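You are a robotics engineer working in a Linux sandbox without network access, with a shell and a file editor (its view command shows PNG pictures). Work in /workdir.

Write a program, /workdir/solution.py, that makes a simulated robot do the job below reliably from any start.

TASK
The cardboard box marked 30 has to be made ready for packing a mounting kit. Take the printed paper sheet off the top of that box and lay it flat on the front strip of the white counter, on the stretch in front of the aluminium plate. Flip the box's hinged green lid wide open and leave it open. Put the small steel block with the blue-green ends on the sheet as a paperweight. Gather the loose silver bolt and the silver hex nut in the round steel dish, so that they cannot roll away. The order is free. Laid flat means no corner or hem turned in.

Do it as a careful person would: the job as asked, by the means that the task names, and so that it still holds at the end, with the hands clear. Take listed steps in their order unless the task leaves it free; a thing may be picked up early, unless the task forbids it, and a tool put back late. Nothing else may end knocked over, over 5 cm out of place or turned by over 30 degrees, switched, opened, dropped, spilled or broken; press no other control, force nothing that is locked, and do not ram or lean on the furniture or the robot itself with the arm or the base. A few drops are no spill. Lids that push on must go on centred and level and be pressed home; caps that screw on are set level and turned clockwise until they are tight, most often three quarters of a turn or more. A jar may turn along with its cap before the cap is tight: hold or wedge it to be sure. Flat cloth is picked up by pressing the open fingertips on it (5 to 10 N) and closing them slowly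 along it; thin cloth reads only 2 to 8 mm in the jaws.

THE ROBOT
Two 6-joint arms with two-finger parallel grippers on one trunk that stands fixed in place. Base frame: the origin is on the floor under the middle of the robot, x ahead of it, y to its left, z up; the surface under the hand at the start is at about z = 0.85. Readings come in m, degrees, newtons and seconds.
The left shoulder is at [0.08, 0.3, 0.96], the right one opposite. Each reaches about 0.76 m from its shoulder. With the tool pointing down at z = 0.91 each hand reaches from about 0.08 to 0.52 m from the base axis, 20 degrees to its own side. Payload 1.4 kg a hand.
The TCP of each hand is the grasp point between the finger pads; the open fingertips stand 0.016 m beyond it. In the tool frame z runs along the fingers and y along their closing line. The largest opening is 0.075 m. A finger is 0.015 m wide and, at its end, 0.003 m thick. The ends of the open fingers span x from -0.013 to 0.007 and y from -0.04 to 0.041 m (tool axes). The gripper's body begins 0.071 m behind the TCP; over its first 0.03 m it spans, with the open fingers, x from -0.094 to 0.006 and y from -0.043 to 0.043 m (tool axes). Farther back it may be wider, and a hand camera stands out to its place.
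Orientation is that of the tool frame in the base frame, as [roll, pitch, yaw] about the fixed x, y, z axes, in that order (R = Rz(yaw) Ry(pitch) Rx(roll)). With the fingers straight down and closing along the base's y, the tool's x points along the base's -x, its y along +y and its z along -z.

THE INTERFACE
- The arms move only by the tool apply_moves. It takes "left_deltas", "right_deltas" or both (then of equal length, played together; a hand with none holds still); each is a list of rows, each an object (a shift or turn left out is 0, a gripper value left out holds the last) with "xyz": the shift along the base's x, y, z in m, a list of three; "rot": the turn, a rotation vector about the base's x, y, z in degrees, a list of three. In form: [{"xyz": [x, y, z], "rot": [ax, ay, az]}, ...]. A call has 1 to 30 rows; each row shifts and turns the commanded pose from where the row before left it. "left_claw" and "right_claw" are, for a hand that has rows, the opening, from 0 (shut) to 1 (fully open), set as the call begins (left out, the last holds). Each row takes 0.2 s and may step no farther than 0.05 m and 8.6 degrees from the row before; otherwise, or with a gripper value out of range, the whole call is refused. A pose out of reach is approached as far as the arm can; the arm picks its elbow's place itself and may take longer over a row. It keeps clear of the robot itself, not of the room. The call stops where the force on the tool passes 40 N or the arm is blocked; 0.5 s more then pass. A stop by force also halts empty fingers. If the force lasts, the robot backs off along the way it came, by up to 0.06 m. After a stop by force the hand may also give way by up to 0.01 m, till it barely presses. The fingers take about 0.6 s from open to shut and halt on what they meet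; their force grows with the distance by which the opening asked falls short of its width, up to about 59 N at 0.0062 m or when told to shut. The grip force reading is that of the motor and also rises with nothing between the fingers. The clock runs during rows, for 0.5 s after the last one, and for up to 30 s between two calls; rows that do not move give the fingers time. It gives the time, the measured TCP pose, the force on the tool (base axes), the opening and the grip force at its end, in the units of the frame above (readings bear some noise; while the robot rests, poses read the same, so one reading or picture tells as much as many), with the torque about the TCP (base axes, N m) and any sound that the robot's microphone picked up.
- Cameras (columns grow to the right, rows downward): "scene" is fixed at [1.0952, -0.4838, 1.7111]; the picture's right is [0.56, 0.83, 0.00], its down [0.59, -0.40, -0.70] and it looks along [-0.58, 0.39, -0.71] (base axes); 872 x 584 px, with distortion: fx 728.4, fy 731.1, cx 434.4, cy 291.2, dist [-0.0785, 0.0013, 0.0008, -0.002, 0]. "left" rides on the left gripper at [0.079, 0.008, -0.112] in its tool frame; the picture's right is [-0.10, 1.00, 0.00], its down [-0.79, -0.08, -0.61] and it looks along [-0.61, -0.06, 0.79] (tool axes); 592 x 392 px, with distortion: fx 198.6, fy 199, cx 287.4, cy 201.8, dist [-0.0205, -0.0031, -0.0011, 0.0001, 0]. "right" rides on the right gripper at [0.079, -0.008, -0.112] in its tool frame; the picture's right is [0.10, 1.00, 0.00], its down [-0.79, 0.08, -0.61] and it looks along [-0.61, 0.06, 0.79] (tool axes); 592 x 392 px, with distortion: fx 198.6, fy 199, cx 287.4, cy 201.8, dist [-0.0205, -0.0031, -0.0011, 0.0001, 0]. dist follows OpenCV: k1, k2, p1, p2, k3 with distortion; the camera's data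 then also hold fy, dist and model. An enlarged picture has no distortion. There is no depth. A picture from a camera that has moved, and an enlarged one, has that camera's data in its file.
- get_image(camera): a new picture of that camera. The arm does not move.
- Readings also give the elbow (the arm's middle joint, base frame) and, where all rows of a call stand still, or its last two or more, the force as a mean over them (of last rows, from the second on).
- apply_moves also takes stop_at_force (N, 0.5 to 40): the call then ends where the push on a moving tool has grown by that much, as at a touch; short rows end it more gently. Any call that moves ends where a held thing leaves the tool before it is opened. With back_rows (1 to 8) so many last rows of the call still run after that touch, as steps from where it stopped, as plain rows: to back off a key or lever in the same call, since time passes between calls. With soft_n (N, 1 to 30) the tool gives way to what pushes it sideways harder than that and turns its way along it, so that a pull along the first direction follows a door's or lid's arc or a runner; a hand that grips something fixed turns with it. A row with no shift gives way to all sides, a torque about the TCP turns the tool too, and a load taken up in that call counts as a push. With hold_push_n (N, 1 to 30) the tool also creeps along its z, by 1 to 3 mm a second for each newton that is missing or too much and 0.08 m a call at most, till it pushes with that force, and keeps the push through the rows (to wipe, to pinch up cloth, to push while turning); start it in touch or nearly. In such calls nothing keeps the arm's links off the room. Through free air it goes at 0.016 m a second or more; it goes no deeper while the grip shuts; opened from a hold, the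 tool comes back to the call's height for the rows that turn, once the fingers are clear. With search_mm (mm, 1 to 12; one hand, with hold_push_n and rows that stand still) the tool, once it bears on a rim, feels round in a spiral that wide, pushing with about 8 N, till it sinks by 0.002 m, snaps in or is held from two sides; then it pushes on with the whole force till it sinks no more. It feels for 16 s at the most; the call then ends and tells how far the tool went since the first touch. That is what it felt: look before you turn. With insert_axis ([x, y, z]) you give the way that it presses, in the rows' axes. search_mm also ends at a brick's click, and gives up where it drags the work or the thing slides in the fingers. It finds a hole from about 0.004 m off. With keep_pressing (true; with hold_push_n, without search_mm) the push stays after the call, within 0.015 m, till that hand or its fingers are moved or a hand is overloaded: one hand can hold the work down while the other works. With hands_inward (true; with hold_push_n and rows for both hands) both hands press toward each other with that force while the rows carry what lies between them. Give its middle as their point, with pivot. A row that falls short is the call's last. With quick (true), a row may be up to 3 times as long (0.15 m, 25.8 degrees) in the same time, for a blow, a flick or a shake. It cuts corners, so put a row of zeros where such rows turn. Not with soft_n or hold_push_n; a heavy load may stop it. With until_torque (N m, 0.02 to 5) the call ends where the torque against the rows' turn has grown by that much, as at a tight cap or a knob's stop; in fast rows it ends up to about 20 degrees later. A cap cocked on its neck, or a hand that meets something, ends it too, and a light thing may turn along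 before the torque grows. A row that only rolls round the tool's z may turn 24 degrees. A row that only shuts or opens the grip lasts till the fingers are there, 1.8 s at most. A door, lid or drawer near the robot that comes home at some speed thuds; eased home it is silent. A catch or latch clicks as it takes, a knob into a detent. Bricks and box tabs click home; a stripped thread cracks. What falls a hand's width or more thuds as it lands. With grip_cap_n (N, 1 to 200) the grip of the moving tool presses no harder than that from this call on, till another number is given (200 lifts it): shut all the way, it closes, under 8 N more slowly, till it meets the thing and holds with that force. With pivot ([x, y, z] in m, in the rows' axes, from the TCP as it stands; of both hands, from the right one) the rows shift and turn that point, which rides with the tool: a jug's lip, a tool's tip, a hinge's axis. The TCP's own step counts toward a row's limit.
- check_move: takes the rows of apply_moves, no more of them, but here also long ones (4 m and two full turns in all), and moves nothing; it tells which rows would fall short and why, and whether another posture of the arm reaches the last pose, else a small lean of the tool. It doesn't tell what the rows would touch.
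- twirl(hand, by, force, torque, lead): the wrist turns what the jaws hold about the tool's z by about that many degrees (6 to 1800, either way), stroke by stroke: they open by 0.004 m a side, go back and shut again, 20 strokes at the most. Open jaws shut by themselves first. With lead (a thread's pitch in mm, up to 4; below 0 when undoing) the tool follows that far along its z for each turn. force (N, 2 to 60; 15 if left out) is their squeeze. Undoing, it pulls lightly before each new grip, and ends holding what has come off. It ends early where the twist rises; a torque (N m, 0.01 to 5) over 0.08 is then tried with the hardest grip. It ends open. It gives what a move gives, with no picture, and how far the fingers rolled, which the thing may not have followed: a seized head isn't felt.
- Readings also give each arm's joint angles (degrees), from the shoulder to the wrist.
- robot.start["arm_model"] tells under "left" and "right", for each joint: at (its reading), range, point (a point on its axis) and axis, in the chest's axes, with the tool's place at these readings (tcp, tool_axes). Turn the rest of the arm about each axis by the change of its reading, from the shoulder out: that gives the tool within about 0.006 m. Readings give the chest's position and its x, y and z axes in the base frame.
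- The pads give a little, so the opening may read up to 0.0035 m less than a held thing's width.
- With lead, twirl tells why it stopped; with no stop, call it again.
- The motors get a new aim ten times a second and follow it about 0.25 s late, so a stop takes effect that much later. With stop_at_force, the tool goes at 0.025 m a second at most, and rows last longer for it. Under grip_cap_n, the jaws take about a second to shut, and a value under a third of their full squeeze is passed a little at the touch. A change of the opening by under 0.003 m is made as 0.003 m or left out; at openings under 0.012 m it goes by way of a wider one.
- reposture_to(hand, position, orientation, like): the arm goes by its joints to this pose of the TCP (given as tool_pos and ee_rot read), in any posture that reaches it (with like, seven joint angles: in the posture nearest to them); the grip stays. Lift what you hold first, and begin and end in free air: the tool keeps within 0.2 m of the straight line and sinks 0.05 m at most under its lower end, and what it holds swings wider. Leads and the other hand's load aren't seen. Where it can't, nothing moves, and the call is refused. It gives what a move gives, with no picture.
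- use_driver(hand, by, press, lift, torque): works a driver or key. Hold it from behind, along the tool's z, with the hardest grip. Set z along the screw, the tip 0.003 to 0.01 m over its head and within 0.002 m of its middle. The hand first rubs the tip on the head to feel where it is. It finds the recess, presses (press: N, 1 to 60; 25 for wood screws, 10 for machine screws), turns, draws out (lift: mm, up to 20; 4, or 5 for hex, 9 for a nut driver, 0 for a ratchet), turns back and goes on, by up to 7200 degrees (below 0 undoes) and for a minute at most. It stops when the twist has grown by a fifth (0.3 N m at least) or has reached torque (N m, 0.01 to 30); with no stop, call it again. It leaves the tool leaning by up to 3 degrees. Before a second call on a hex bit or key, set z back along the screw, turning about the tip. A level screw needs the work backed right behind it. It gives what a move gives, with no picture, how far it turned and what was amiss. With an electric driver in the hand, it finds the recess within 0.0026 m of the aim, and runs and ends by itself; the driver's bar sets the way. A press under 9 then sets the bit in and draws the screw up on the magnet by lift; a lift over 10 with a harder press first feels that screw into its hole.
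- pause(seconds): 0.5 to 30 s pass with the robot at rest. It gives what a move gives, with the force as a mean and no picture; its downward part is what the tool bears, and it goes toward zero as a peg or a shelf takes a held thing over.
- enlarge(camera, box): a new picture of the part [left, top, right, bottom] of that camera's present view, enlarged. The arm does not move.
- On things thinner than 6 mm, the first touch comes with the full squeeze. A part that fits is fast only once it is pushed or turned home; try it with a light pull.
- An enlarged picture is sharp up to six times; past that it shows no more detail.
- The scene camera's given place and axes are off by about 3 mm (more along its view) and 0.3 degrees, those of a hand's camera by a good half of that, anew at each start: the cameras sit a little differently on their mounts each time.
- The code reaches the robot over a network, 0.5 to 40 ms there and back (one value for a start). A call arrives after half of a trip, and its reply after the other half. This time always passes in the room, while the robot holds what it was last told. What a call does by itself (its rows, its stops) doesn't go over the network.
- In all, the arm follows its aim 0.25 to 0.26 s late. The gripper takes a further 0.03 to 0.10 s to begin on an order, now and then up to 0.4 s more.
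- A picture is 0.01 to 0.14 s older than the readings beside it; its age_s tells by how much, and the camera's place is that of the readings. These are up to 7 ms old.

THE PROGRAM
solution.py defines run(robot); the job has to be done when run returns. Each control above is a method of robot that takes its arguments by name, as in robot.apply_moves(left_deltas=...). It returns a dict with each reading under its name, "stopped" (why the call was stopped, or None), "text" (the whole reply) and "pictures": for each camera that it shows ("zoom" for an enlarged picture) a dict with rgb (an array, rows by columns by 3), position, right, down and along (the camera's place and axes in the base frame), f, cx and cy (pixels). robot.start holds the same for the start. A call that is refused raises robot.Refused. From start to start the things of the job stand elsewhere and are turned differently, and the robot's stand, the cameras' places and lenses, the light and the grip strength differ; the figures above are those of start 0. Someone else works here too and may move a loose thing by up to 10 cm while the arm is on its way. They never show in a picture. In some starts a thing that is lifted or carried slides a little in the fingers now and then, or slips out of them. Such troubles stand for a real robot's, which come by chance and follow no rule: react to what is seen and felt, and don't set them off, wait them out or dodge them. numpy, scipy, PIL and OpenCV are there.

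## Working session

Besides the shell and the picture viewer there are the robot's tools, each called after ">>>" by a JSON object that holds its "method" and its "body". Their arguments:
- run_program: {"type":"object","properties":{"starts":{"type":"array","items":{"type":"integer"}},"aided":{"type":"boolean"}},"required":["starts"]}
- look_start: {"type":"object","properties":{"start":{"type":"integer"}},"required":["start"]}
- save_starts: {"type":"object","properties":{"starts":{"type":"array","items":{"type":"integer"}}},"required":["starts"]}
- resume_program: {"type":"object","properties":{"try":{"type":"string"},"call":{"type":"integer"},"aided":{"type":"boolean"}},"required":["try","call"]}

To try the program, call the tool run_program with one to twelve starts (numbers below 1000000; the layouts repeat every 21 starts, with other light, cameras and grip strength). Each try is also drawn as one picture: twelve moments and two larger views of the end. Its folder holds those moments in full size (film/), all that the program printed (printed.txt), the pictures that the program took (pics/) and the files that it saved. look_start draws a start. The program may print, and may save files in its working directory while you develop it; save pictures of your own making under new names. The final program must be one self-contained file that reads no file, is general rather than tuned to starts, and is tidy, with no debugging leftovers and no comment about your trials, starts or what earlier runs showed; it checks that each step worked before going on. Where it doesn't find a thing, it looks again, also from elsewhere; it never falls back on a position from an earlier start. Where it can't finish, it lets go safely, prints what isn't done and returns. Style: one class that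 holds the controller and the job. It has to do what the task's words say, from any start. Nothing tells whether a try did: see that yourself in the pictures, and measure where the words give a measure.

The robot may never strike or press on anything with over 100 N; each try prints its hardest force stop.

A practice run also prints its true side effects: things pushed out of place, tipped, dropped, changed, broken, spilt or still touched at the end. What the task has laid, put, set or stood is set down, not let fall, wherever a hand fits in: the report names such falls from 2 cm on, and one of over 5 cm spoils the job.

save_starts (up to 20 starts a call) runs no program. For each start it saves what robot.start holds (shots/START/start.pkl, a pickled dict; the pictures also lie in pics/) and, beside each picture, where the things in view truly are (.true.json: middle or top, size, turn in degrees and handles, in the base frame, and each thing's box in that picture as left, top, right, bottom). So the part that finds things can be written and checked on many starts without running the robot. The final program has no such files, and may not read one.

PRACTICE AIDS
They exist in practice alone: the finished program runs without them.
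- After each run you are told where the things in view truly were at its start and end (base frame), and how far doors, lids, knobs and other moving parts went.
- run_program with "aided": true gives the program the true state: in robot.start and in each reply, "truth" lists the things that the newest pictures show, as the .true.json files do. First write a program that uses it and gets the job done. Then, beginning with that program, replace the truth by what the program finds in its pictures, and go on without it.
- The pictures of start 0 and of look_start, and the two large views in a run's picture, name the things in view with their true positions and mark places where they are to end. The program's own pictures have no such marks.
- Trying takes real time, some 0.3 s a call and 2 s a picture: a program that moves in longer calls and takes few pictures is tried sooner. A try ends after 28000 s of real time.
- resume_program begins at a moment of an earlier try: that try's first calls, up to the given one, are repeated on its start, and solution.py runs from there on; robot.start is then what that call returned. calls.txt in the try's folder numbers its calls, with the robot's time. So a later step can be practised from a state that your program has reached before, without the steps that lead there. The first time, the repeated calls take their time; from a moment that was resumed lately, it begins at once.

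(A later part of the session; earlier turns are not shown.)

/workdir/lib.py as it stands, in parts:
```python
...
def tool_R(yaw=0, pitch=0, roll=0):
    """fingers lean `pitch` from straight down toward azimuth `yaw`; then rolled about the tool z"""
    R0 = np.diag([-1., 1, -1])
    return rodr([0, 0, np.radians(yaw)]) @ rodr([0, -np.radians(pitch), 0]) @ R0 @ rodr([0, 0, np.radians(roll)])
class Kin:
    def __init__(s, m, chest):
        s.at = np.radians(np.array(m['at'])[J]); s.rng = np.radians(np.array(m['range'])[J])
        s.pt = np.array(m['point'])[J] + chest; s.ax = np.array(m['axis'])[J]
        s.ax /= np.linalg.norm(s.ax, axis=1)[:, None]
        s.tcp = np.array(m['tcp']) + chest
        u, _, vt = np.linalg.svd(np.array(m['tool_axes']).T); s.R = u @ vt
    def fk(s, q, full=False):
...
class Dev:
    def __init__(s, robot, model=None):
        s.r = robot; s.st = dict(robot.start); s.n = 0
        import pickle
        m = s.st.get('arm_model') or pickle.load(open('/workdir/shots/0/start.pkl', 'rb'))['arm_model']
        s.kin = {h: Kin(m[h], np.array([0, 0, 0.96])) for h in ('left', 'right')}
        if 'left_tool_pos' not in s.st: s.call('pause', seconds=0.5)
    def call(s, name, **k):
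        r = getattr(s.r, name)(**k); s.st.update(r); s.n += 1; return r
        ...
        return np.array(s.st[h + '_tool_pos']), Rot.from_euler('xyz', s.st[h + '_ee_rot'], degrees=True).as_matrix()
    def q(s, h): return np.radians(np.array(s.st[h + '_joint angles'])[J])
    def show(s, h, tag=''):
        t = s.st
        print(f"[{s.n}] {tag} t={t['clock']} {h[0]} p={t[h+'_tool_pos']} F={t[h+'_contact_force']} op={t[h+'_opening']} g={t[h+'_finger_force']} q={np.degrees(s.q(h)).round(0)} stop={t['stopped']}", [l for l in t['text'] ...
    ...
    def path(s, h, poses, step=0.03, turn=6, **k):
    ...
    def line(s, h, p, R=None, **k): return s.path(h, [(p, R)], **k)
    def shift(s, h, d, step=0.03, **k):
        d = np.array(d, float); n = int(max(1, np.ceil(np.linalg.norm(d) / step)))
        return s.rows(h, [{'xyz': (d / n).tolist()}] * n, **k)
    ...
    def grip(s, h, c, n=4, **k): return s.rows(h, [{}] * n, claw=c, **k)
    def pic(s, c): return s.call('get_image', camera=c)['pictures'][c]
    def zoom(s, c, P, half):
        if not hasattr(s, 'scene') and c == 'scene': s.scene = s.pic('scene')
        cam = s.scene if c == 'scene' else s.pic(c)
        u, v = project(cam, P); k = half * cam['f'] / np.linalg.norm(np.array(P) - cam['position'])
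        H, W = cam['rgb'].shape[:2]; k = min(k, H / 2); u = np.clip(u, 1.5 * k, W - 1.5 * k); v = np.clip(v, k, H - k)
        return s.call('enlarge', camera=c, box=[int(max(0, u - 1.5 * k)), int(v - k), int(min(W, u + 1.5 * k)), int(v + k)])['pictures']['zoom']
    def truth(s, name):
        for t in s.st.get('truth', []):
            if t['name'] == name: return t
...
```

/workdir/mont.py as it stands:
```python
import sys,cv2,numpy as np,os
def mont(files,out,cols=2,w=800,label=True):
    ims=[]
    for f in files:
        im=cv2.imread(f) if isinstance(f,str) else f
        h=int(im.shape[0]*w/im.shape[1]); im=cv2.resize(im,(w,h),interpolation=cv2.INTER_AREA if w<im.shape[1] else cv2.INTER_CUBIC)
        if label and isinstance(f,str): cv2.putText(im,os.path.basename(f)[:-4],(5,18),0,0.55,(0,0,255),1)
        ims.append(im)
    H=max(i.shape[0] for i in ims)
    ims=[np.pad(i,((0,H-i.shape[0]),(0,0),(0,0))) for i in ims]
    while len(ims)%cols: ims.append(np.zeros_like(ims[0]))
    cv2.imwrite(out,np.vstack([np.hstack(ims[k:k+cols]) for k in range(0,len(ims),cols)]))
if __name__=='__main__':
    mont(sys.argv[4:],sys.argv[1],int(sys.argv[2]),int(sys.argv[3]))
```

>>> {"method": "resume_program", "body": {"try": "010_start0", "call": 82, "aided": true}}

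```text
start 0: the program ran to its end; ended at 91 s after 26 calls; force stops 0; side effects: box lid is still touched; picture: runs/011_start0/film.png
truly, at the start (base frame, m): printed paper sheet middle [0.645, 0.045, 0.918], its own corners [[0.591, 0.128, 0.918], [0.592, -0.037, 0.92], [0.699, -0.037, 0.918], [0.698, 0.128, 0.919]], 100% lying open; counter front strip top [0.405, 0.07, 0.85], turned -90.0 degrees; white cardboard box lid middle [0.641, 0.045, 0.916], turned to -0.0 degrees (shut 0.0, open 165.0); small sample block middle [0.428, 0.288, 0.859], turned -81.0 degrees; bolt middle [0.521, -0.231, 0.859], turned 53.0 degrees; parts dish top [0.351, -0.146, 0.864], turned -12.0 degrees; nut middle [0.509, 0.024, 0.854], turned 159.0 degrees; steel parts dish middle [0.351, -0.146, 0.871], turned -12.0 degrees; dark laptop ctrl key middle [0.668, 0.31, 0.868], slid to -0.0 (shut 0.0, open 0.002); dark laptop alt key middle [0.668, 0.327, 0.868], slid to -0.0 (shut 0.0, open 0.002); dark laptop left key middle [0.669, 0.292, 0.868], slid to -0.0 (shut 0.0, open 0.002); dark laptop up key middle [0.67, 0.274, 0.868], slid to -0.0 (shut 0.0, open 0.002); dark laptop down key middle [0.67, 0.256, 0.868], slid to -0.0 (shut 0.0, open 0.002); dark laptop right key middle [0.671, 0.238, 0.868], slid to -0.0 (shut 0.0, open 0.002); dark laptop space key middle [0.665, 0.388, 0.868], slid to -0.0 (shut 0.0, open 0.002); dark laptop slash key middle [0.687, 0.306, 0.868], slid to -0.0 (shut 0.0, open 0.002)
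truly, at the end (base frame, m): printed paper sheet middle [0.412, 0.057, 0.851], its own corners [[0.358, 0.139, 0.851], [0.359, -0.025, 0.85], [0.465, -0.025, 0.85], [0.465, 0.14, 0.851]], 100% lying open; counter front strip top [0.405, 0.07, 0.85], turned -90.0 degrees; white cardboard box lid middle [0.69, 0.044, 0.965], turned to 54.3 degrees (shut 0.0, open 165.0); small sample block middle [0.428, 0.288, 0.859], turned -81.0 degrees; bolt middle [0.521, -0.231, 0.859], turned 53.0 degrees; parts dish top [0.351, -0.146, 0.864], turned -12.0 degrees; nut middle [0.509, 0.024, 0.854], turned 159.0 degrees; large guide block middle [0.67, 0.043, 0.876], turned -87.0 degrees; white cardboard box middle [0.671, 0.044, 0.886], turned -89.0 degrees; brass round connector middle [0.799, -0.045, 0.863], turned 1.0 degrees; dark laptop right key middle [0.671, 0.238, 0.868], slid to -0.0 (shut 0.0, open 0.002); suction tool middle [0.67, -0.192, 1.026], turned 87.0 degrees; dark laptop end key middle [0.69, 0.239, 0.868], slid to -0.0 (shut 0.0, open 0.002); silver round connector middle [0.818, -0.046, 0.863], turned -5.0 degrees; dark laptop pgdn key middle [0.708, 0.239, 0.868], slid to -0.0 (shut 0.0, open 0.002); touch probe tool middle [0.745, -0.198, 1.032], turned 87.0 degrees
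truly, parts that move: white cardboard box lid turns from 0 (shut) to 165 (open) degrees: -0 at the start, -0 to 108 on the way, 54.3 at the end; dark laptop ctrl key slides from 0 (shut) to 2 (open) mm: -0 at the start, -0 to -0 on the way, -0 at the end; dark laptop alt key slides from 0 (shut) to 2 (open) mm: -0 at the start, -0 to -0 on the way, -0 at the end; dark laptop left key slides from 0 (shut) to 2 (open) mm: -0 at the start, -0 to -0 on the way, -0 at the end; dark laptop up key slides from 0 (shut) to 2 (open) mm: -0 at the start, -0 to -0 on the way, -0 at the end; dark laptop down key slides from 0 (shut) to 2 (open) mm: -0 at the start, -0 to -0 on the way, -0 at the end; dark laptop right key slides from 0 (shut) to 2 (open) mm: -0 at the start, -0 to -0 on the way, -0 at the end; dark laptop space key slides from 0 (shut) to 2 (open) mm: -0 at the start, -0 to -0 on the way, -0 at the end
[2]  t=75.3 l p=[0.6, 0.0458, 0.9546] F=[-0.8, -0.5, 2.0] op=0.0 g=42.0 q=[ 34.  41. 107. -51. 109. -87.] stop=None 
   lid 19.4 [0.721, 0.045, 0.918]
[6]  t=76.2 l p=[0.6035, 0.0464, 0.9614] F=[-5.2, 1.4, 2.9] op=0.0 g=41.5 q=[ 34.  43. 107. -56. 109. -88.] stop=None 
   lid 24.0 [0.721, 0.045, 0.918]
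[9]  t=77.3 l p=[0.6114, 0.0456, 0.9676] F=[-6.8, 1.1, 4.4] op=0.0 g=41.5 q=[ 34.  44. 105. -58. 109. -90.] stop=None 
   lid 28.3 [0.725, 0.045, 0.918]
[12]  t=78.4 l p=[0.6244, 0.0461, 0.987] F=[-6.8, 1.4, 4.0] op=0.0 g=41.7 q=[ 33.  45. 101. -59. 108. -90.] stop=None 
   lid 41.1 [0.726, 0.045, 0.918]
[15]  t=79.8 l p=[0.6452, 0.0467, 1.0061] F=[-5.3, 0.7, 2.5] op=0.0 g=41.4 q=[ 31.  46.  95. -54. 106. -91.] stop=None 
   lid 56.0 [0.726, 0.045, 0.918]
[17]  t=81.5 l p=[0.676, 0.0472, 1.0211] F=[-6.3, 3.5, 7.9] op=0.0 g=41.2 q=[ 30.  48.  85. -46. 105. -90.] stop=None 
   lid 74.2 [0.726, 0.045, 0.918]
[19]  t=83.4 l p=[0.7076, 0.0477, 1.0287] F=[-7.3, 2.1, 7.8] op=0.0 g=41.5 q=[ 28.  54.  74. -42. 103. -91.] stop=None 
   lid 91.2 [0.726, 0.045, 0.918]
[21]  t=86.1 l p=[0.73, 0.0482, 1.0382] F=[-1.6, 0.2, 0.3] op=0.0 g=41.5 q=[ 27.  60.  64. -40. 102. -91.] stop=stopped in row 8 (left hand): the arm was blocked (hand on something outside); the commanded pose is now the measured one ['stops so far: 1', 'stopped in row 8 (left hand): the arm was blocked (hand on something outside); the commanded pose is now the measured one']
   lid 103.7 [0.726, 0.045, 0.918]
[23]  t=89.2 l p=[0.7384, 0.0477, 1.0299] F=[-2.2, 0.7, 5.8] op=0.0 g=41.0 q=[ 26.  63.  60. -39. 102. -91.] stop=None ['stops so far: 1']
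   lid 108.0 [0.726, 0.045, 0.918]
   lid 54.3 [0.726, 0.045, 0.918]
```

```bash
cd /workdir; R=$(ls -d runs/* | tail -1); python3 mont.py tmp/a.png 4 400 $(ls $R/pics/*zoom.png | tail -10) $(ls $R/pics/*left.png | tail -3 | head -2)
```

```text
(no output)
```

View /workdir/tmp/a.png

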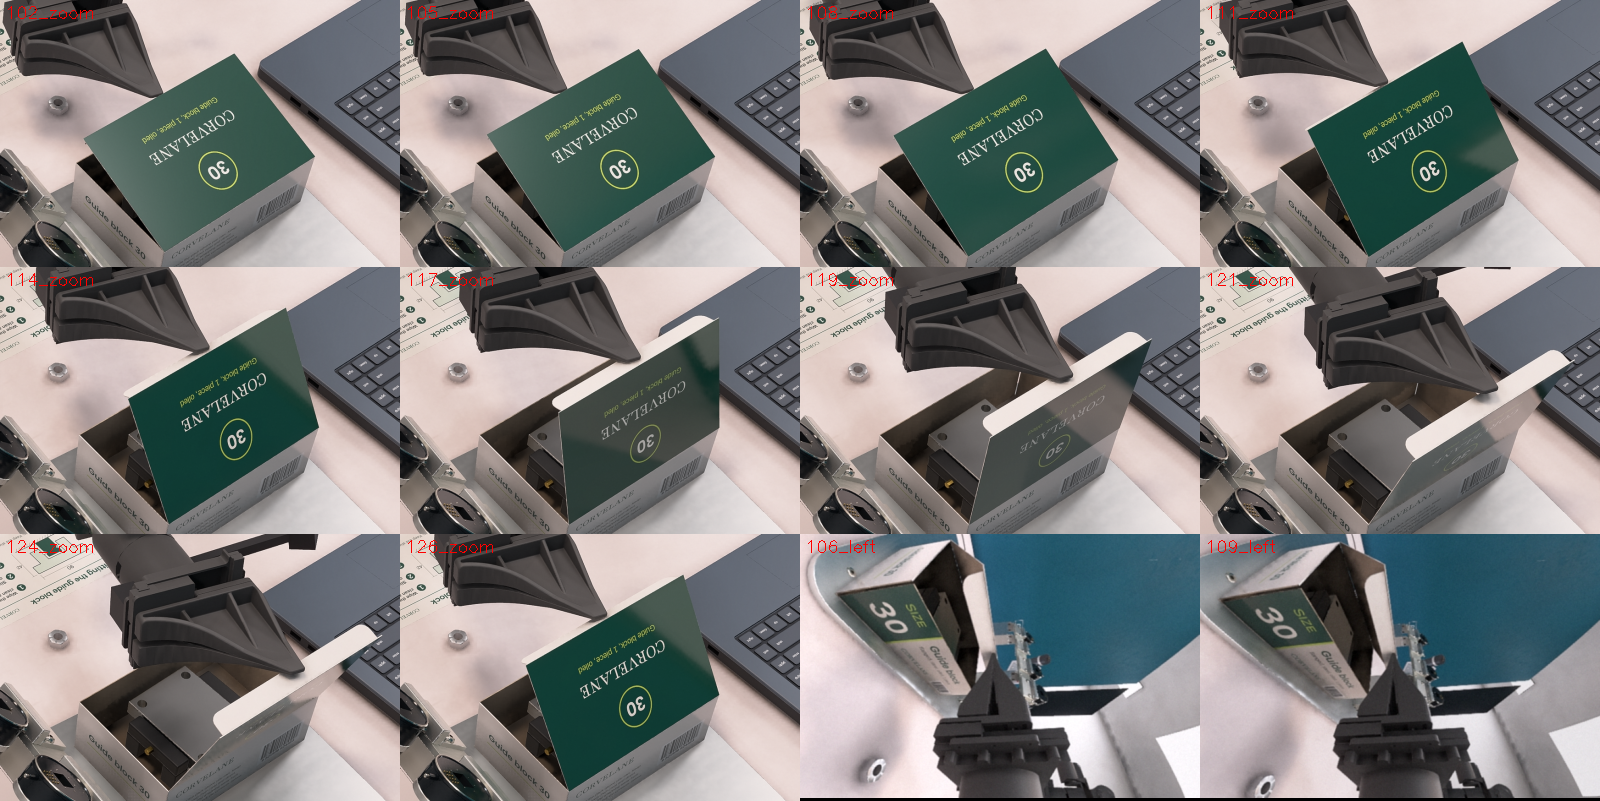

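```bash
cd /workdir
cat > solution.py <<'EOF'
import sys; sys.path.insert(0,'/workdir')
from lib import *
def run(robot):
    d=Dev(robot); h='left'
    Z=lambda P=[0.66,0.045,0.95]: (d.zoom('scene',P,0.11), print('   lid',d.truth('white cardboard box lid')['now'],d.truth('white cardboard box lid')['pivot']))
    d.shift(h,[-0.02,0,0.02],step=0.005); d.show(h); Z()
    d.call('pause',seconds=3); Z()
    d.shift(h,[-0.03,0,0.0],step=0.01); d.show(h); Z()
    d.pic('left')
EOF
grep -n "" runs/011_start0/calls.txt | sed -n '90,108p' | cut -d: -f2 | tr '\n' ';'
```

```text
90 76.2 s get_image;91 77.3 s apply_moves;92 77.3 s enlarge;93 77.3 s get_image;94 78.4 s apply_moves;95 78.4 s enlarge;96 78.4 s get_image;97 79.8 s apply_moves;98 79.8 s enlarge;99 81.5 s apply_moves;100 81.5 s enlarge;101 83.4 s apply_moves;102 83.4 s enlarge;103 86.1 s apply_moves;104 86.1 s enlarge;105 89.2 s apply_moves;106 89.2 s enlarge;107 90.5 s apply_moves;108 90.5 s enlarge;
```

>>> {"method": "resume_program", "body": {"try": "011_start0", "call": 94, "aided": true}}

```text
start 0: the program ran to its end; ended at 85 s after 8 calls; force stops 0; side effects: none; picture: runs/012_start0/film.png
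truly, at the start (base frame, m): printed paper sheet middle [0.645, 0.045, 0.918], its own corners [[0.591, 0.128, 0.918], [0.592, -0.037, 0.92], [0.699, -0.037, 0.918], [0.698, 0.128, 0.919]], 100% lying open; counter front strip top [0.405, 0.07, 0.85], turned -90.0 degrees; white cardboard box lid middle [0.641, 0.045, 0.916], turned to -0.0 degrees (shut 0.0, open 165.0); small sample block middle [0.428, 0.288, 0.859], turned -81.0 degrees; bolt middle [0.521, -0.231, 0.859], turned 53.0 degrees; parts dish top [0.351, -0.146, 0.864], turned -12.0 degrees; nut middle [0.509, 0.024, 0.854], turned 159.0 degrees; steel parts dish middle [0.351, -0.146, 0.871], turned -12.0 degrees; dark laptop ctrl key middle [0.668, 0.31, 0.868], slid to -0.0 (shut 0.0, open 0.002); dark laptop alt key middle [0.668, 0.327, 0.868], slid to -0.0 (shut 0.0, open 0.002); dark laptop left key middle [0.669, 0.292, 0.868], slid to -0.0 (shut 0.0, open 0.002); dark laptop up key middle [0.67, 0.274, 0.868], slid to -0.0 (shut 0.0, open 0.002); dark laptop down key middle [0.67, 0.256, 0.868], slid to -0.0 (shut 0.0, open 0.002); dark laptop right key middle [0.671, 0.238, 0.868], slid to -0.0 (shut 0.0, open 0.002); dark laptop space key middle [0.665, 0.388, 0.868], slid to -0.0 (shut 0.0, open 0.002); dark laptop slash key middle [0.687, 0.306, 0.868], slid to -0.0 (shut 0.0, open 0.002)
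truly, at the end (base frame, m): printed paper sheet middle [0.412, 0.057, 0.851], its own corners [[0.358, 0.139, 0.851], [0.359, -0.025, 0.85], [0.465, -0.025, 0.85], [0.465, 0.14, 0.851]], 100% lying open; counter front strip top [0.405, 0.07, 0.85], turned -90.0 degrees; white cardboard box lid middle [0.675, 0.044, 0.948], turned to 32.1 degrees (shut 0.0, open 165.0); small sample block middle [0.428, 0.288, 0.859], turned -81.0 degrees; bolt middle [0.521, -0.231, 0.859], turned 53.0 degrees; parts dish top [0.351, -0.146, 0.864], turned -12.0 degrees; nut middle [0.509, 0.024, 0.854], turned 159.0 degrees; large guide block middle [0.67, 0.043, 0.876], turned -87.0 degrees; white cardboard box middle [0.67, 0.044, 0.886], turned -89.0 degrees; dark laptop right key middle [0.671, 0.238, 0.868], slid to -0.0 (shut 0.0, open 0.002); dark laptop end key middle [0.69, 0.239, 0.868], slid to -0.0 (shut 0.0, open 0.002); dark laptop down key middle [0.67, 0.256, 0.868], slid to -0.0 (shut 0.0, open 0.002); dark laptop pgdn key middle [0.708, 0.239, 0.868], slid to -0.0 (shut 0.0, open 0.002); dark laptop pgup key middle [0.727, 0.24, 0.868], slid to -0.0 (shut 0.0, open 0.002); dark laptop up key middle [0.67, 0.274, 0.868], slid to -0.0 (shut 0.0, open 0.002); brass round connector middle [0.799, -0.045, 0.863], turned 1.0 degrees
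truly, parts that move: white cardboard box lid turns from 0 (shut) to 165 (open) degrees: -0 at the start, -0 to 41.1 on the way, 32.1 at the end; dark laptop ctrl key slides from 0 (shut) to 2 (open) mm: -0 at the start, -0 to -0 on the way, -0 at the end; dark laptop alt key slides from 0 (shut) to 2 (open) mm: -0 at the start, -0 to -0 on the way, -0 at the end; dark laptop left key slides from 0 (shut) to 2 (open) mm: -0 at the start, -0 to -0 on the way, -0 at the end; dark laptop up key slides from 0 (shut) to 2 (open) mm: -0 at the start, -0 to -0 on the way, -0 at the end; dark laptop down key slides from 0 (shut) to 2 (open) mm: -0 at the start, -0 to -0 on the way, -0 at the end; dark laptop right key slides from 0 (shut) to 2 (open) mm: -0 at the start, -0 to -0 on the way, -0 at the end; dark laptop space key slides from 0 (shut) to 2 (open) mm: -0 at the start, -0 to -0 on the way, -0 at the end
[1]  t=80.1 l p=[0.6103, 0.05, 0.972] F=[4.4, -3.6, -3.8] op=0.0 g=41.6 q=[ 33.  42. 105. -55. 108. -90.] stop=None 
   lid 32.1 [0.726, 0.045, 0.918]
   lid 32.1 [0.726, 0.045, 0.918]
[6]  t=84.8 l p=[0.5812, 0.0513, 0.9686] F=[4.4, -2.4, -0.9] op=0.0 g=41.6 q=[ 36.  38. 113. -58. 111. -90.] stop=None 
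   lid 32.1 [0.726, 0.045, 0.918]
```

```bash
cd /workdir
cat > solution.py <<'EOF'
import sys; sys.path.insert(0,'/workdir')
from lib import *
def run(robot):
    d=Dev(robot); h='left'
    Z=lambda P=[0.72,0.045,0.95]: (d.zoom('scene',P,0.13), print('   lid',d.truth('white cardboard box lid')['now'],d.truth('white cardboard box lid')['pivot']))
    H=np.array([0.726,0.085,0.917])
    def pose(a,r,pit):
        R=tool_R(-15,pit,90); a=np.radians(a)
        return H+[-r*np.cos(a),0,r*np.sin(a)]-0.016*R[:,2],R
    d.settle(h,*pose(7,.135,85)); d.show(h)
    d.settle(h,*pose(11,.085,85),step=0.01); d.show(h); Z()
    for seq in ([(25,.08,85),(45,.075,85)],[(70,.07,85),(90,.065,85)],[(110,.06,80),(125,.055,75)],[(140,.045,68)],[(152,.04,62)],[(162,.04,62)]):
        d.path(h,[pose(*s) for s in seq],step=0.006,turn=2); d.show(h); Z()
    d.shift(h,[-0.02,0,0.05],step=0.01); Z()
    d.shift(h,[-0.15,0,0.05]); d.call('pause',seconds=3); Z(); d.pic('left')
    d.line(h,[0.55,0.1,1.03],tool_R(-15,55,90)); d.pic('left'); d.pic('scene')
EOF
```

```text
(no output)
```

>>> {"method": "resume_program", "body": {"try": "012_start0", "call": 102, "aided": true}}

```text
start 0: the program ran to its end; ended at 109 s after 29 calls; force stops 0; side effects: none; picture: runs/013_start0/film.png
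truly, at the start (base frame, m): printed paper sheet middle [0.645, 0.045, 0.918], its own corners [[0.591, 0.128, 0.918], [0.592, -0.037, 0.92], [0.699, -0.037, 0.918], [0.698, 0.128, 0.919]], 100% lying open; counter front strip top [0.405, 0.07, 0.85], turned -90.0 degrees; white cardboard box lid middle [0.641, 0.045, 0.916], turned to -0.0 degrees (shut 0.0, open 165.0); small sample block middle [0.428, 0.288, 0.859], turned -81.0 degrees; bolt middle [0.521, -0.231, 0.859], turned 53.0 degrees; parts dish top [0.351, -0.146, 0.864], turned -12.0 degrees; nut middle [0.509, 0.024, 0.854], turned 159.0 degrees; steel parts dish middle [0.351, -0.146, 0.871], turned -12.0 degrees; dark laptop ctrl key middle [0.668, 0.31, 0.868], slid to -0.0 (shut 0.0, open 0.002); dark laptop alt key middle [0.668, 0.327, 0.868], slid to -0.0 (shut 0.0, open 0.002); dark laptop left key middle [0.669, 0.292, 0.868], slid to -0.0 (shut 0.0, open 0.002); dark laptop up key middle [0.67, 0.274, 0.868], slid to -0.0 (shut 0.0, open 0.002); dark laptop down key middle [0.67, 0.256, 0.868], slid to -0.0 (shut 0.0, open 0.002); dark laptop right key middle [0.671, 0.238, 0.868], slid to -0.0 (shut 0.0, open 0.002); dark laptop space key middle [0.665, 0.388, 0.868], slid to -0.0 (shut 0.0, open 0.002); dark laptop slash key middle [0.687, 0.306, 0.868], slid to -0.0 (shut 0.0, open 0.002)
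truly, at the end (base frame, m): printed paper sheet middle [0.412, 0.057, 0.851], its own corners [[0.358, 0.139, 0.851], [0.359, -0.025, 0.85], [0.465, -0.025, 0.85], [0.465, 0.14, 0.851]], 100% lying open; counter front strip top [0.405, 0.07, 0.85], turned -90.0 degrees; white cardboard box lid middle [0.783, 0.046, 0.935], turned to 165.0 degrees (shut 0.0, open 165.0); small sample block middle [0.428, 0.288, 0.859], turned -81.0 degrees; bolt middle [0.521, -0.231, 0.859], turned 53.0 degrees; parts dish top [0.351, -0.146, 0.864], turned -12.0 degrees; nut middle [0.509, 0.024, 0.854], turned 159.0 degrees; large guide block middle [0.67, 0.043, 0.876], turned -87.0 degrees; white cardboard box middle [0.671, 0.044, 0.886], turned -89.0 degrees; dark laptop right key middle [0.671, 0.238, 0.868], slid to -0.0 (shut 0.0, open 0.002); dark laptop end key middle [0.69, 0.239, 0.868], slid to -0.0 (shut 0.0, open 0.002); dark laptop down key middle [0.67, 0.256, 0.868], slid to -0.0 (shut 0.0, open 0.002); grey laptop network plug middle [0.595, -0.527, 0.862], turned 1.0 degrees; dark laptop pgdn key middle [0.708, 0.239, 0.868], slid to -0.0 (shut 0.0, open 0.002); dark laptop up key middle [0.67, 0.274, 0.868], slid to -0.0 (shut 0.0, open 0.002); dark laptop shift key middle [0.688, 0.272, 0.868], slid to -0.0 (shut 0.0, open 0.002)
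truly, parts that move: white cardboard box lid turns from 0 (shut) to 165 (open) degrees: -0 at the start, -0 to 165 on the way, 165 at the end; dark laptop ctrl key slides from 0 (shut) to 2 (open) mm: -0 at the start, -0 to -0 on the way, -0 at the end; dark laptop alt key slides from 0 (shut) to 2 (open) mm: -0 at the start, -0 to -0 on the way, -0 at the end; dark laptop left key slides from 0 (shut) to 2 (open) mm: -0 at the start, -0 to -0 on the way, -0 at the end; dark laptop up key slides from 0 (shut) to 2 (open) mm: -0 at the start, -0 to -0 on the way, -0 at the end; dark laptop down key slides from 0 (shut) to 2 (open) mm: -0 at the start, -0 to -0 on the way, -0 at the end; dark laptop right key slides from 0 (shut) to 2 (open) mm: -0 at the start, -0 to -0 on the way, -0 at the end; dark laptop space key slides from 0 (shut) to 2 (open) mm: -0 at the start, -0 to -0 on the way, -0 at the end
[4]  t=87.9 l p=[0.5767, 0.0886, 0.9347] F=[-4.5, 2.3, 2.6] op=0.0 g=41.5 q=[ 31.  39. 120. -64. 106. -88.] stop=None 
[6]  t=90.3 l p=[0.6277, 0.0894, 0.9344] F=[-2.1, 0.8, 2.0] op=0.0 g=41.7 q=[ 28.  46. 107. -57. 103. -89.] stop=None 
   lid 32.1 [0.726, 0.045, 0.918]
[9]  t=92.7 l p=[0.6569, 0.0896, 0.9564] F=[-1.7, 1.7, -1.8] op=0.0 g=42.0 q=[ 26.  45.  98. -47. 101. -89.] stop=None 
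   lid 38.1 [0.726, 0.045, 0.918]
[11]  t=95.4 l p=[0.7109, 0.0888, 1.0002] F=[-7.8, 2.7, 0.0] op=0.0 g=41.6 q=[ 24.  51.  80. -37.  99. -89.] stop=None 
   lid 93.1 [0.726, 0.045, 0.918]
[13]  t=97.8 l p=[0.7435, 0.0882, 0.9675] F=[-13.3, 4.5, 0.2] op=0.0 g=41.5 q=[ 22.  58.  62. -15.  97. -89.] stop=None 
   lid 131.1 [0.726, 0.045, 0.918]
[15]  t=99.1 l p=[0.7472, 0.0884, 0.9535] F=[-9.8, 3.6, -0.2] op=0.0 g=41.5 q=[ 22.  61.  52.  -1.  96. -87.] stop=None 
   lid 147.8 [0.726, 0.045, 0.918]
[17]  t=100.2 l p=[0.7484, 0.0882, 0.9428] F=[-11.0, 4.7, 0.1] op=0.0 g=41.5 q=[ 22.  65.  42.  10.  96. -87.] stop=None 
   lid 162.9 [0.726, 0.045, 0.918]
[19]  t=101.2 l p=[0.7508, 0.0884, 0.9422] F=[-1.0, -0.8, 0.0] op=0.0 g=41.4 q=[ 22.  66.  41.  11.  96. -87.] stop=None 
   lid 165.0 [0.726, 0.045, 0.918]
   lid 165.0 [0.726, 0.045, 0.918]
   lid 165.0 [0.726, 0.045, 0.918]
```

```bash
cd /workdir; R=$(ls -d runs/* | tail -1); python3 mont.py tmp/a.png 4 400 $(ls $R/pics/*zoom.png | tail -9 | sed -n '1p;2p;4p;5p;7p;9p') $(ls $R/pics/*left.png | tail -2)
```

```text
(no output)
```

View /workdir/tmp/a.png

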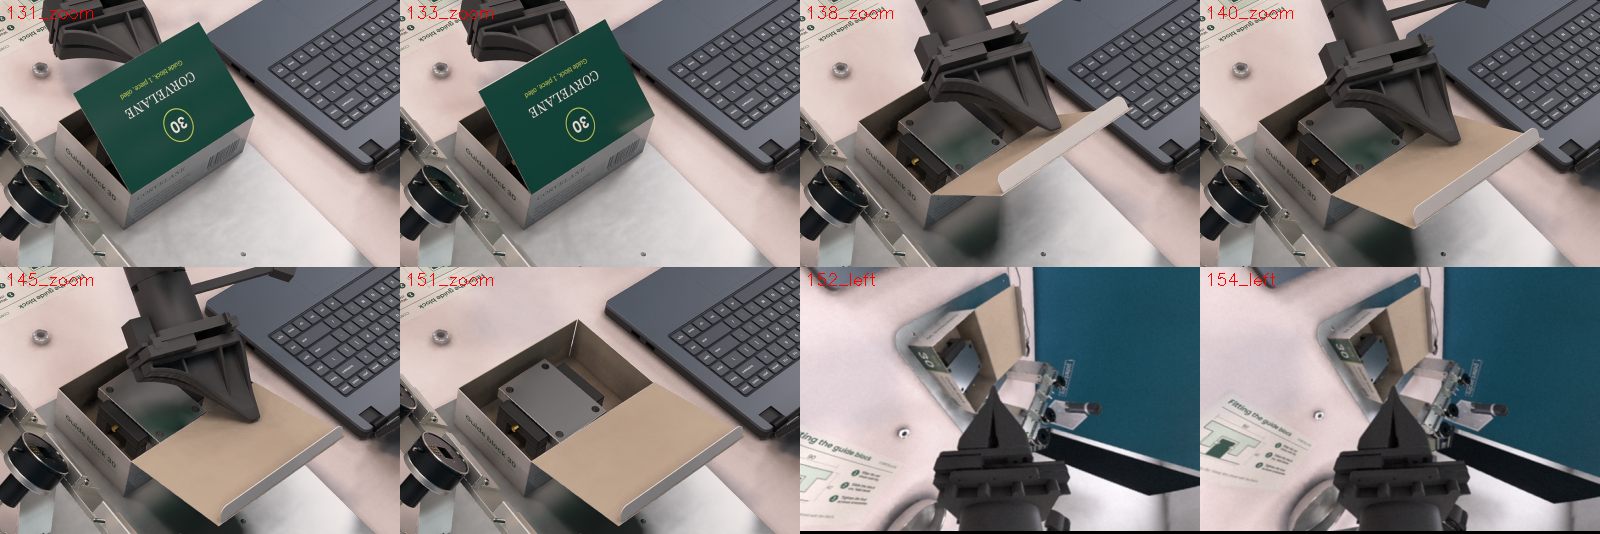

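```bash
cd /workdir
python3 - <<'EOF'
import json,os
for s in sorted(int(x) for x in os.listdir('/workdir/shots')):
    import pickle; d=pickle.load(open(f'/workdir/shots/{s}/start.pkl','rb')); c=d['pictures']['scene']
    print(s,c['position'].round(2),int(c['f']),d['left_tool_pos'],d['right_tool_pos'],d['right_ee_rot'])
EOF
cat > core.py <<'EOF'
import cv2
import numpy as np
from scipy import ndimage
from scipy.spatial.transform import Rotation

HANDS = ("left", "right")
SIDE = {"left": 1, "right": -1}
MOTORS = [0, 1, 3, 4, 5, 6]
FULL = 0.075
TIP = 0.016
TABLE = 0.85
UP = np.array([0.0, 0.0, 1.0])


def turn(axis, degrees):
    """Rotation matrices about one of the axes "x", "y" and "z"."""
    angles = np.radians(np.asarray(degrees, float))
    return Rotation.from_rotvec(angles[..., None] * np.eye(3)["xyz".index(axis)]).as_matrix()


def attitude(yaw, pitch, roll=0.0, lean=0.0):
    """Tool axes: fingers pitched from straight down toward the bearing yaw, then leant and rolled."""
    down = np.diag([-1.0, 1.0, -1.0])
    return turn("z", yaw) @ turn("y", np.negative(pitch)) @ turn("x", lean) @ down @ turn("z", roll)


def project(view, points):
    """Pixels (column, row) at which a picture shows points."""
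    local = (np.asarray(points, float) - view["position"]) @ np.array([view["right"], view["down"], view["along"]]).T
    depth = np.maximum(local[..., 2], 1e-3)
    x, y = np.clip(local[..., 0] / depth, -2, 2), np.clip(local[..., 1] / depth, -2, 2)
    k1, k2, p1, p2, _ = view.get("dist", np.zeros(5))
    r2 = x * x + y * y
    gain = 1 + k1 * r2 + k2 * r2 * r2
    u = x * gain + 2 * p1 * x * y + p2 * (r2 + 2 * x * x)
    v = y * gain + p1 * (r2 + 2 * y * y) + 2 * p2 * x * y
    return np.stack([view["f"] * u + view["cx"], view.get("fy", view["f"]) * v + view["cy"]], -1)


class Core:
    def __init__(self, robot):
        self.robot = robot
        self.now = dict(robot.start)
        self.model = robot.start["arm_model"]
        self.aim = {hand: self.pose(hand) for hand in HANDS}

    def call(self, name, **arguments):
        reply = getattr(self.robot, name)(**arguments)
        self.now.update(reply)
        return reply

    def pose(self, hand):
        axes = Rotation.from_euler("xyz", self.now[hand + "_ee_rot"], degrees=True).as_matrix()
        return np.array(self.now[hand + "_tool_pos"]), axes

    def joints(self, hand):
        return np.array(self.now[hand + "_joint angles"])[MOTORS]

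    def forward(self, hand, joints):
        """Tool places, tool axes and Jacobians for rows of joint angles."""
        model, chest = self.model[hand], np.array(self.now["chest position"])
        joints = np.atleast_2d(joints)
        spin, shift = np.tile(np.eye(3), (len(joints), 1, 1)), np.zeros((len(joints), 3))
        points, axes = [], []
        for angles, motor in zip(joints.T, MOTORS):
            point, axis = model["point"][motor] + chest, np.array(model["axis"][motor])
            points.append(spin @ point + shift)
            axes.append(spin @ axis)
            step = Rotation.from_rotvec(np.radians(angles - model["at"][motor])[:, None] * axis).as_matrix()
            spin = spin @ step
            shift = points[-1] - spin @ point
        place = spin @ (model["tcp"] + chest) + shift
        points, axes = np.stack(points, 1), np.stack(axes, 1)
        jacobian = np.concatenate([np.cross(axes, place[:, None] - points), 0.2 * axes], 2).transpose(0, 2, 1)
        return place, spin @ Rotation.from_matrix(np.transpose(model["tool_axes"])).as_matrix(), jacobian

    def inverse(self, hand, places, axes):
        """Joint angles for rows of tool poses, and which of them are within easy reach."""
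        places, axes = np.reshape(places, (-1, 3)), np.reshape(axes, (-1, 3, 3))
        low, high = np.array(self.model[hand]["range"])[MOTORS].T + [[5, 5, 30, 5, 10, 5], [-5, -5, -15, -5, -10, -5]]
        joints = np.tile([0.0, 30.0, 90.0, 20.0, 90.0, 0.0], (len(places), 1))
        for _ in range(30):
            place, axis, jacobian = self.forward(hand, joints)
            twist = Rotation.from_matrix(axes @ axis.transpose(0, 2, 1)).as_rotvec()
            error = np.hstack([places - place, 0.2 * twist])[..., None]
            flipped = jacobian.transpose(0, 2, 1)
            step = np.degrees(flipped @ np.linalg.solve(jacobian @ flipped + 1e-4 * np.eye(6), error))[..., 0]
            joints = np.clip(joints + step / np.maximum(1, np.abs(step).max(1, keepdims=True) / 25), low, high)
        return joints, np.linalg.norm(error[..., 0], axis=1) < 1e-3

    def follow(self, hand, poses, step=0.03, swing=6.0, opening=None, **options):
        """Lead the commanded pose through poses; False if the robot stopped on the way."""
        place, axes = self.aim[hand]
        rows = []
        for goal, goal_axes in poses:
            shift = goal - place
            twist = Rotation.from_matrix(goal_axes @ axes.T).as_rotvec(degrees=True)
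            count = int(np.ceil(max(np.linalg.norm(shift) / step, np.linalg.norm(twist) / swing, 1e-6)))
            rows += [{"xyz": (shift / count).tolist(), "rot": (twist / count).tolist()}] * count
            place, axes = goal, goal_axes
        if opening is not None:
            options[hand + "_claw"] = float(np.clip(opening / FULL, 0, 1))
        for first in range(0, len(rows), 30):
            if self.call("apply_moves", **{hand + "_deltas": rows[first:first + 30]}, **options)["stopped"]:
                self.aim[hand] = self.pose(hand)
                return False
        self.aim[hand] = place, axes
        return True

    def nudge(self, hand, shift, step=0.01, **options):
        place, axes = self.aim[hand]
        return self.follow(hand, [(place + shift, axes)], step, **options)

    def settle(self, hand, place, axes, within=0.002, step=0.015):
        """Go to a pose and make up for the sag and friction of the joints."""
        self.follow(hand, [(place, axes)], step)
        for _ in range(4):
            error = place - self.pose(hand)[0]
            if np.linalg.norm(error) < within or np.linalg.norm(self.aim[hand][0] + error - place) > 0.025:
                break
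            self.nudge(hand, error)

    def travel(self, hand, place, axes, **options):
        """Go to a pose through free air, by the joints."""
        start, goal = self.joints(hand), self.inverse(hand, place, axes)[0][0]
        shares = np.linspace(0, 1, int(np.abs(goal - start).max() / 6) + 2)[1:, None]
        places, attitudes, _ = self.forward(hand, start + shares * (goal - start))
        return self.follow(hand, zip(places, attitudes), 0.045, 8.0, **options)

    def picture(self, camera):
        return self.call("get_image", camera=camera)["pictures"][camera]

    def close_up(self, camera, view, point, radius):
        """An enlarged picture of what lies within radius of a point."""
        height, width = view["rgb"].shape[:2]
        centre = project(view, point)
        half = np.clip(radius * view["f"] / ((point - view["position"]) @ view["along"]), height / 12, height / 2)
        half = np.array([half * width / height, half])
        corner = np.clip(centre - half, 0, [width, height] - 2 * half)
        box = [int(value) for value in (*corner, *(corner + 2 * half))]
        return self.call("enlarge", camera=camera, box=box)["pictures"]["zoom"]
EOF
cat > solution.py <<'EOF'
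import sys,pickle; sys.path.insert(0,'/workdir')
from core import *
def run(robot):
    d=Core(robot); D={'items':[]}; T={}
    def note():
        for t in d.now.get('truth',[]): T[t['name']]=t
    def keep(tag,v,h=None):
        note(); D['items'].append((tag,v,h and (h,d.pose(h),d.joints(h),d.now[h+'_opening'])))
    def park(h): d.travel(h,np.array([0.27,0.36*SIDE[h],1.03]),attitude(16*SIDE[h],25),opening=FULL)
    note()
    for h in HANDS: d.nudge(h,[0,0,0.08],0.03); park(h)
    sc=d.picture('scene'); keep('scene',sc)
    B=np.array(T['printed paper sheet']['centre'])
    keep('z_sheet',d.close_up('scene',sc,B,0.12))
    for n in ('nut','bolt','small sample block','steel parts dish'):
        if n in T: keep('z_'+n,d.close_up('scene',sc,np.array(T[n]['centre']),0.09 if 'dish' in n else 0.06))
    for n in ('nut','bolt','small sample block'):
        h='left' if 'block' in n else 'right'; P=np.array(T[n]['centre']); s=SIDE[h]
        az=np.degrees(np.arctan2(P[1]-0.3*s,P[0]-0.06)); ps=np.arange(5,50,5.)
        A=attitude(az+0*ps,ps); ok=d.inverse(h,np.tile(P+[0,0,0.045],(len(ps),1)),A)[1]; R=A[np.argmax(ok)]
        w=FULL if 'block' in n else 0.05
        d.travel(h,P+[0,0,0.12]-0.03*R[:,2]*[1,1,0],attitude(az,max(25,ps[np.argmax(ok)]+10)),opening=w); d.follow(h,[(P+[0,0,0.05]-0.012*R[:,2],R)])
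        v=d.picture(h); keep('h_'+n,v,h); keep('hz_'+n,d.close_up(h,v,P,0.055),h)
        d.nudge(h,[-0.03,0,0.06],0.03)
        if n!='nut': park(h)
    h='left' if B[1]>0 else 'right'; s=SIDE[h]
    for tag,off,pit,w in (('b_far',[-0.13,0,0.06],50,FULL),('b_drag',[-0.055,0,0.01],42,FULL),('b_grip',[-0.11,0,0.003],78,0.034),('b_lid',[-0.09,0.03*s,-0.008],80,0)):
        R=attitude(-10*s,pit,90*s)
        (d.travel(h,B+off,R,opening=w) if tag=='b_far' else d.follow(h,[(B+off,R)],opening=w))
        keep(tag,d.picture(h),h)
    D['truth']=T; pickle.dump(D,open('data.pkl','wb'))
EOF
```

```text
0 [ 1.1  -0.48  1.71] 728 [0.3975, 0.3005, 0.8852] [0.3976, -0.3022, 0.8845] [-179.8, 0.1, 180.0]
3 [ 1.1  -0.55  1.64] 715 [0.396, 0.3026, 0.8965] [0.4987, -0.3033, 0.8781] [-179.6, 0.4, -179.9]
4 [1.13 0.41 1.89] 696 [0.3968, 0.303, 0.8871] [0.3955, -0.303, 0.8851] [-179.6, -0.5, 179.9]
5 [1.14 0.76 1.71] 718 [0.3972, 0.3012, 0.8848] [0.3944, -0.2976, 0.8842] [179.5, -0.7, -179.5]
6 [ 0.93 -0.42  1.88] 699 [0.3979, 0.2975, 0.8856] [0.3972, -0.2974, 0.8843] [179.6, 0.0, -179.4]
7 [1.08 0.26 1.9 ] 698 [0.3936, 0.2999, 0.8921] [0.4988, -0.3022, 0.8801] [-179.8, 0.9, -179.9]
8 [ 1.12 -0.15  1.92] 722 [0.3979, 0.3004, 0.8849] [0.3966, -0.2973, 0.8841] [179.6, -0.1, -179.5]
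9 [ 1.08 -0.28  1.93] 728 [0.3987, 0.3021, 0.885] [0.3979, -0.2971, 0.8842] [179.6, 0.2, -179.4]
10 [1.16 0.7  1.71] 721 [0.3939, 0.2993, 0.8886] [0.3961, -0.2973, 0.884] [179.6, -0.2, -179.4]
11 [0.95 0.62 1.91] 728 [0.3979, 0.3015, 0.8856] [0.3062, -0.3019, 0.8844] [-179.8, 0.2, -179.9]
12 [ 0.76 -0.07  2.08] 728 [0.3967, 0.2978, 0.8859] [0.3034, -0.2978, 0.8851] [179.6, -0.4, -179.5]
14 [ 0.87 -0.75  1.61] 609 [0.3968, 0.2974, 0.8855] [0.307, -0.3005, 0.8847] [-179.7, 0.4, -179.6]
15 [ 0.68 -0.57  1.88] 650 [0.3937, 0.3028, 0.894] [0.4979, -0.3032, 0.8761] [-179.5, 0.4, -179.9]
16 [ 1.14 -0.11  1.89] 728 [0.3964, 0.3008, 0.885] [0.3063, -0.3005, 0.8845] [179.7, 0.2, -180.0]
18 [ 0.67 -0.78  1.62] 566 [0.3972, 0.301, 0.8862] [0.3066, -0.3016, 0.8846] [-180.0, 0.3, 180.0]
19 [ 1.08 -0.38  1.8 ] 728 [0.3052, 0.3021, 0.8855] [0.3976, -0.3006, 0.8845] [179.6, 0.1, 180.0]
```

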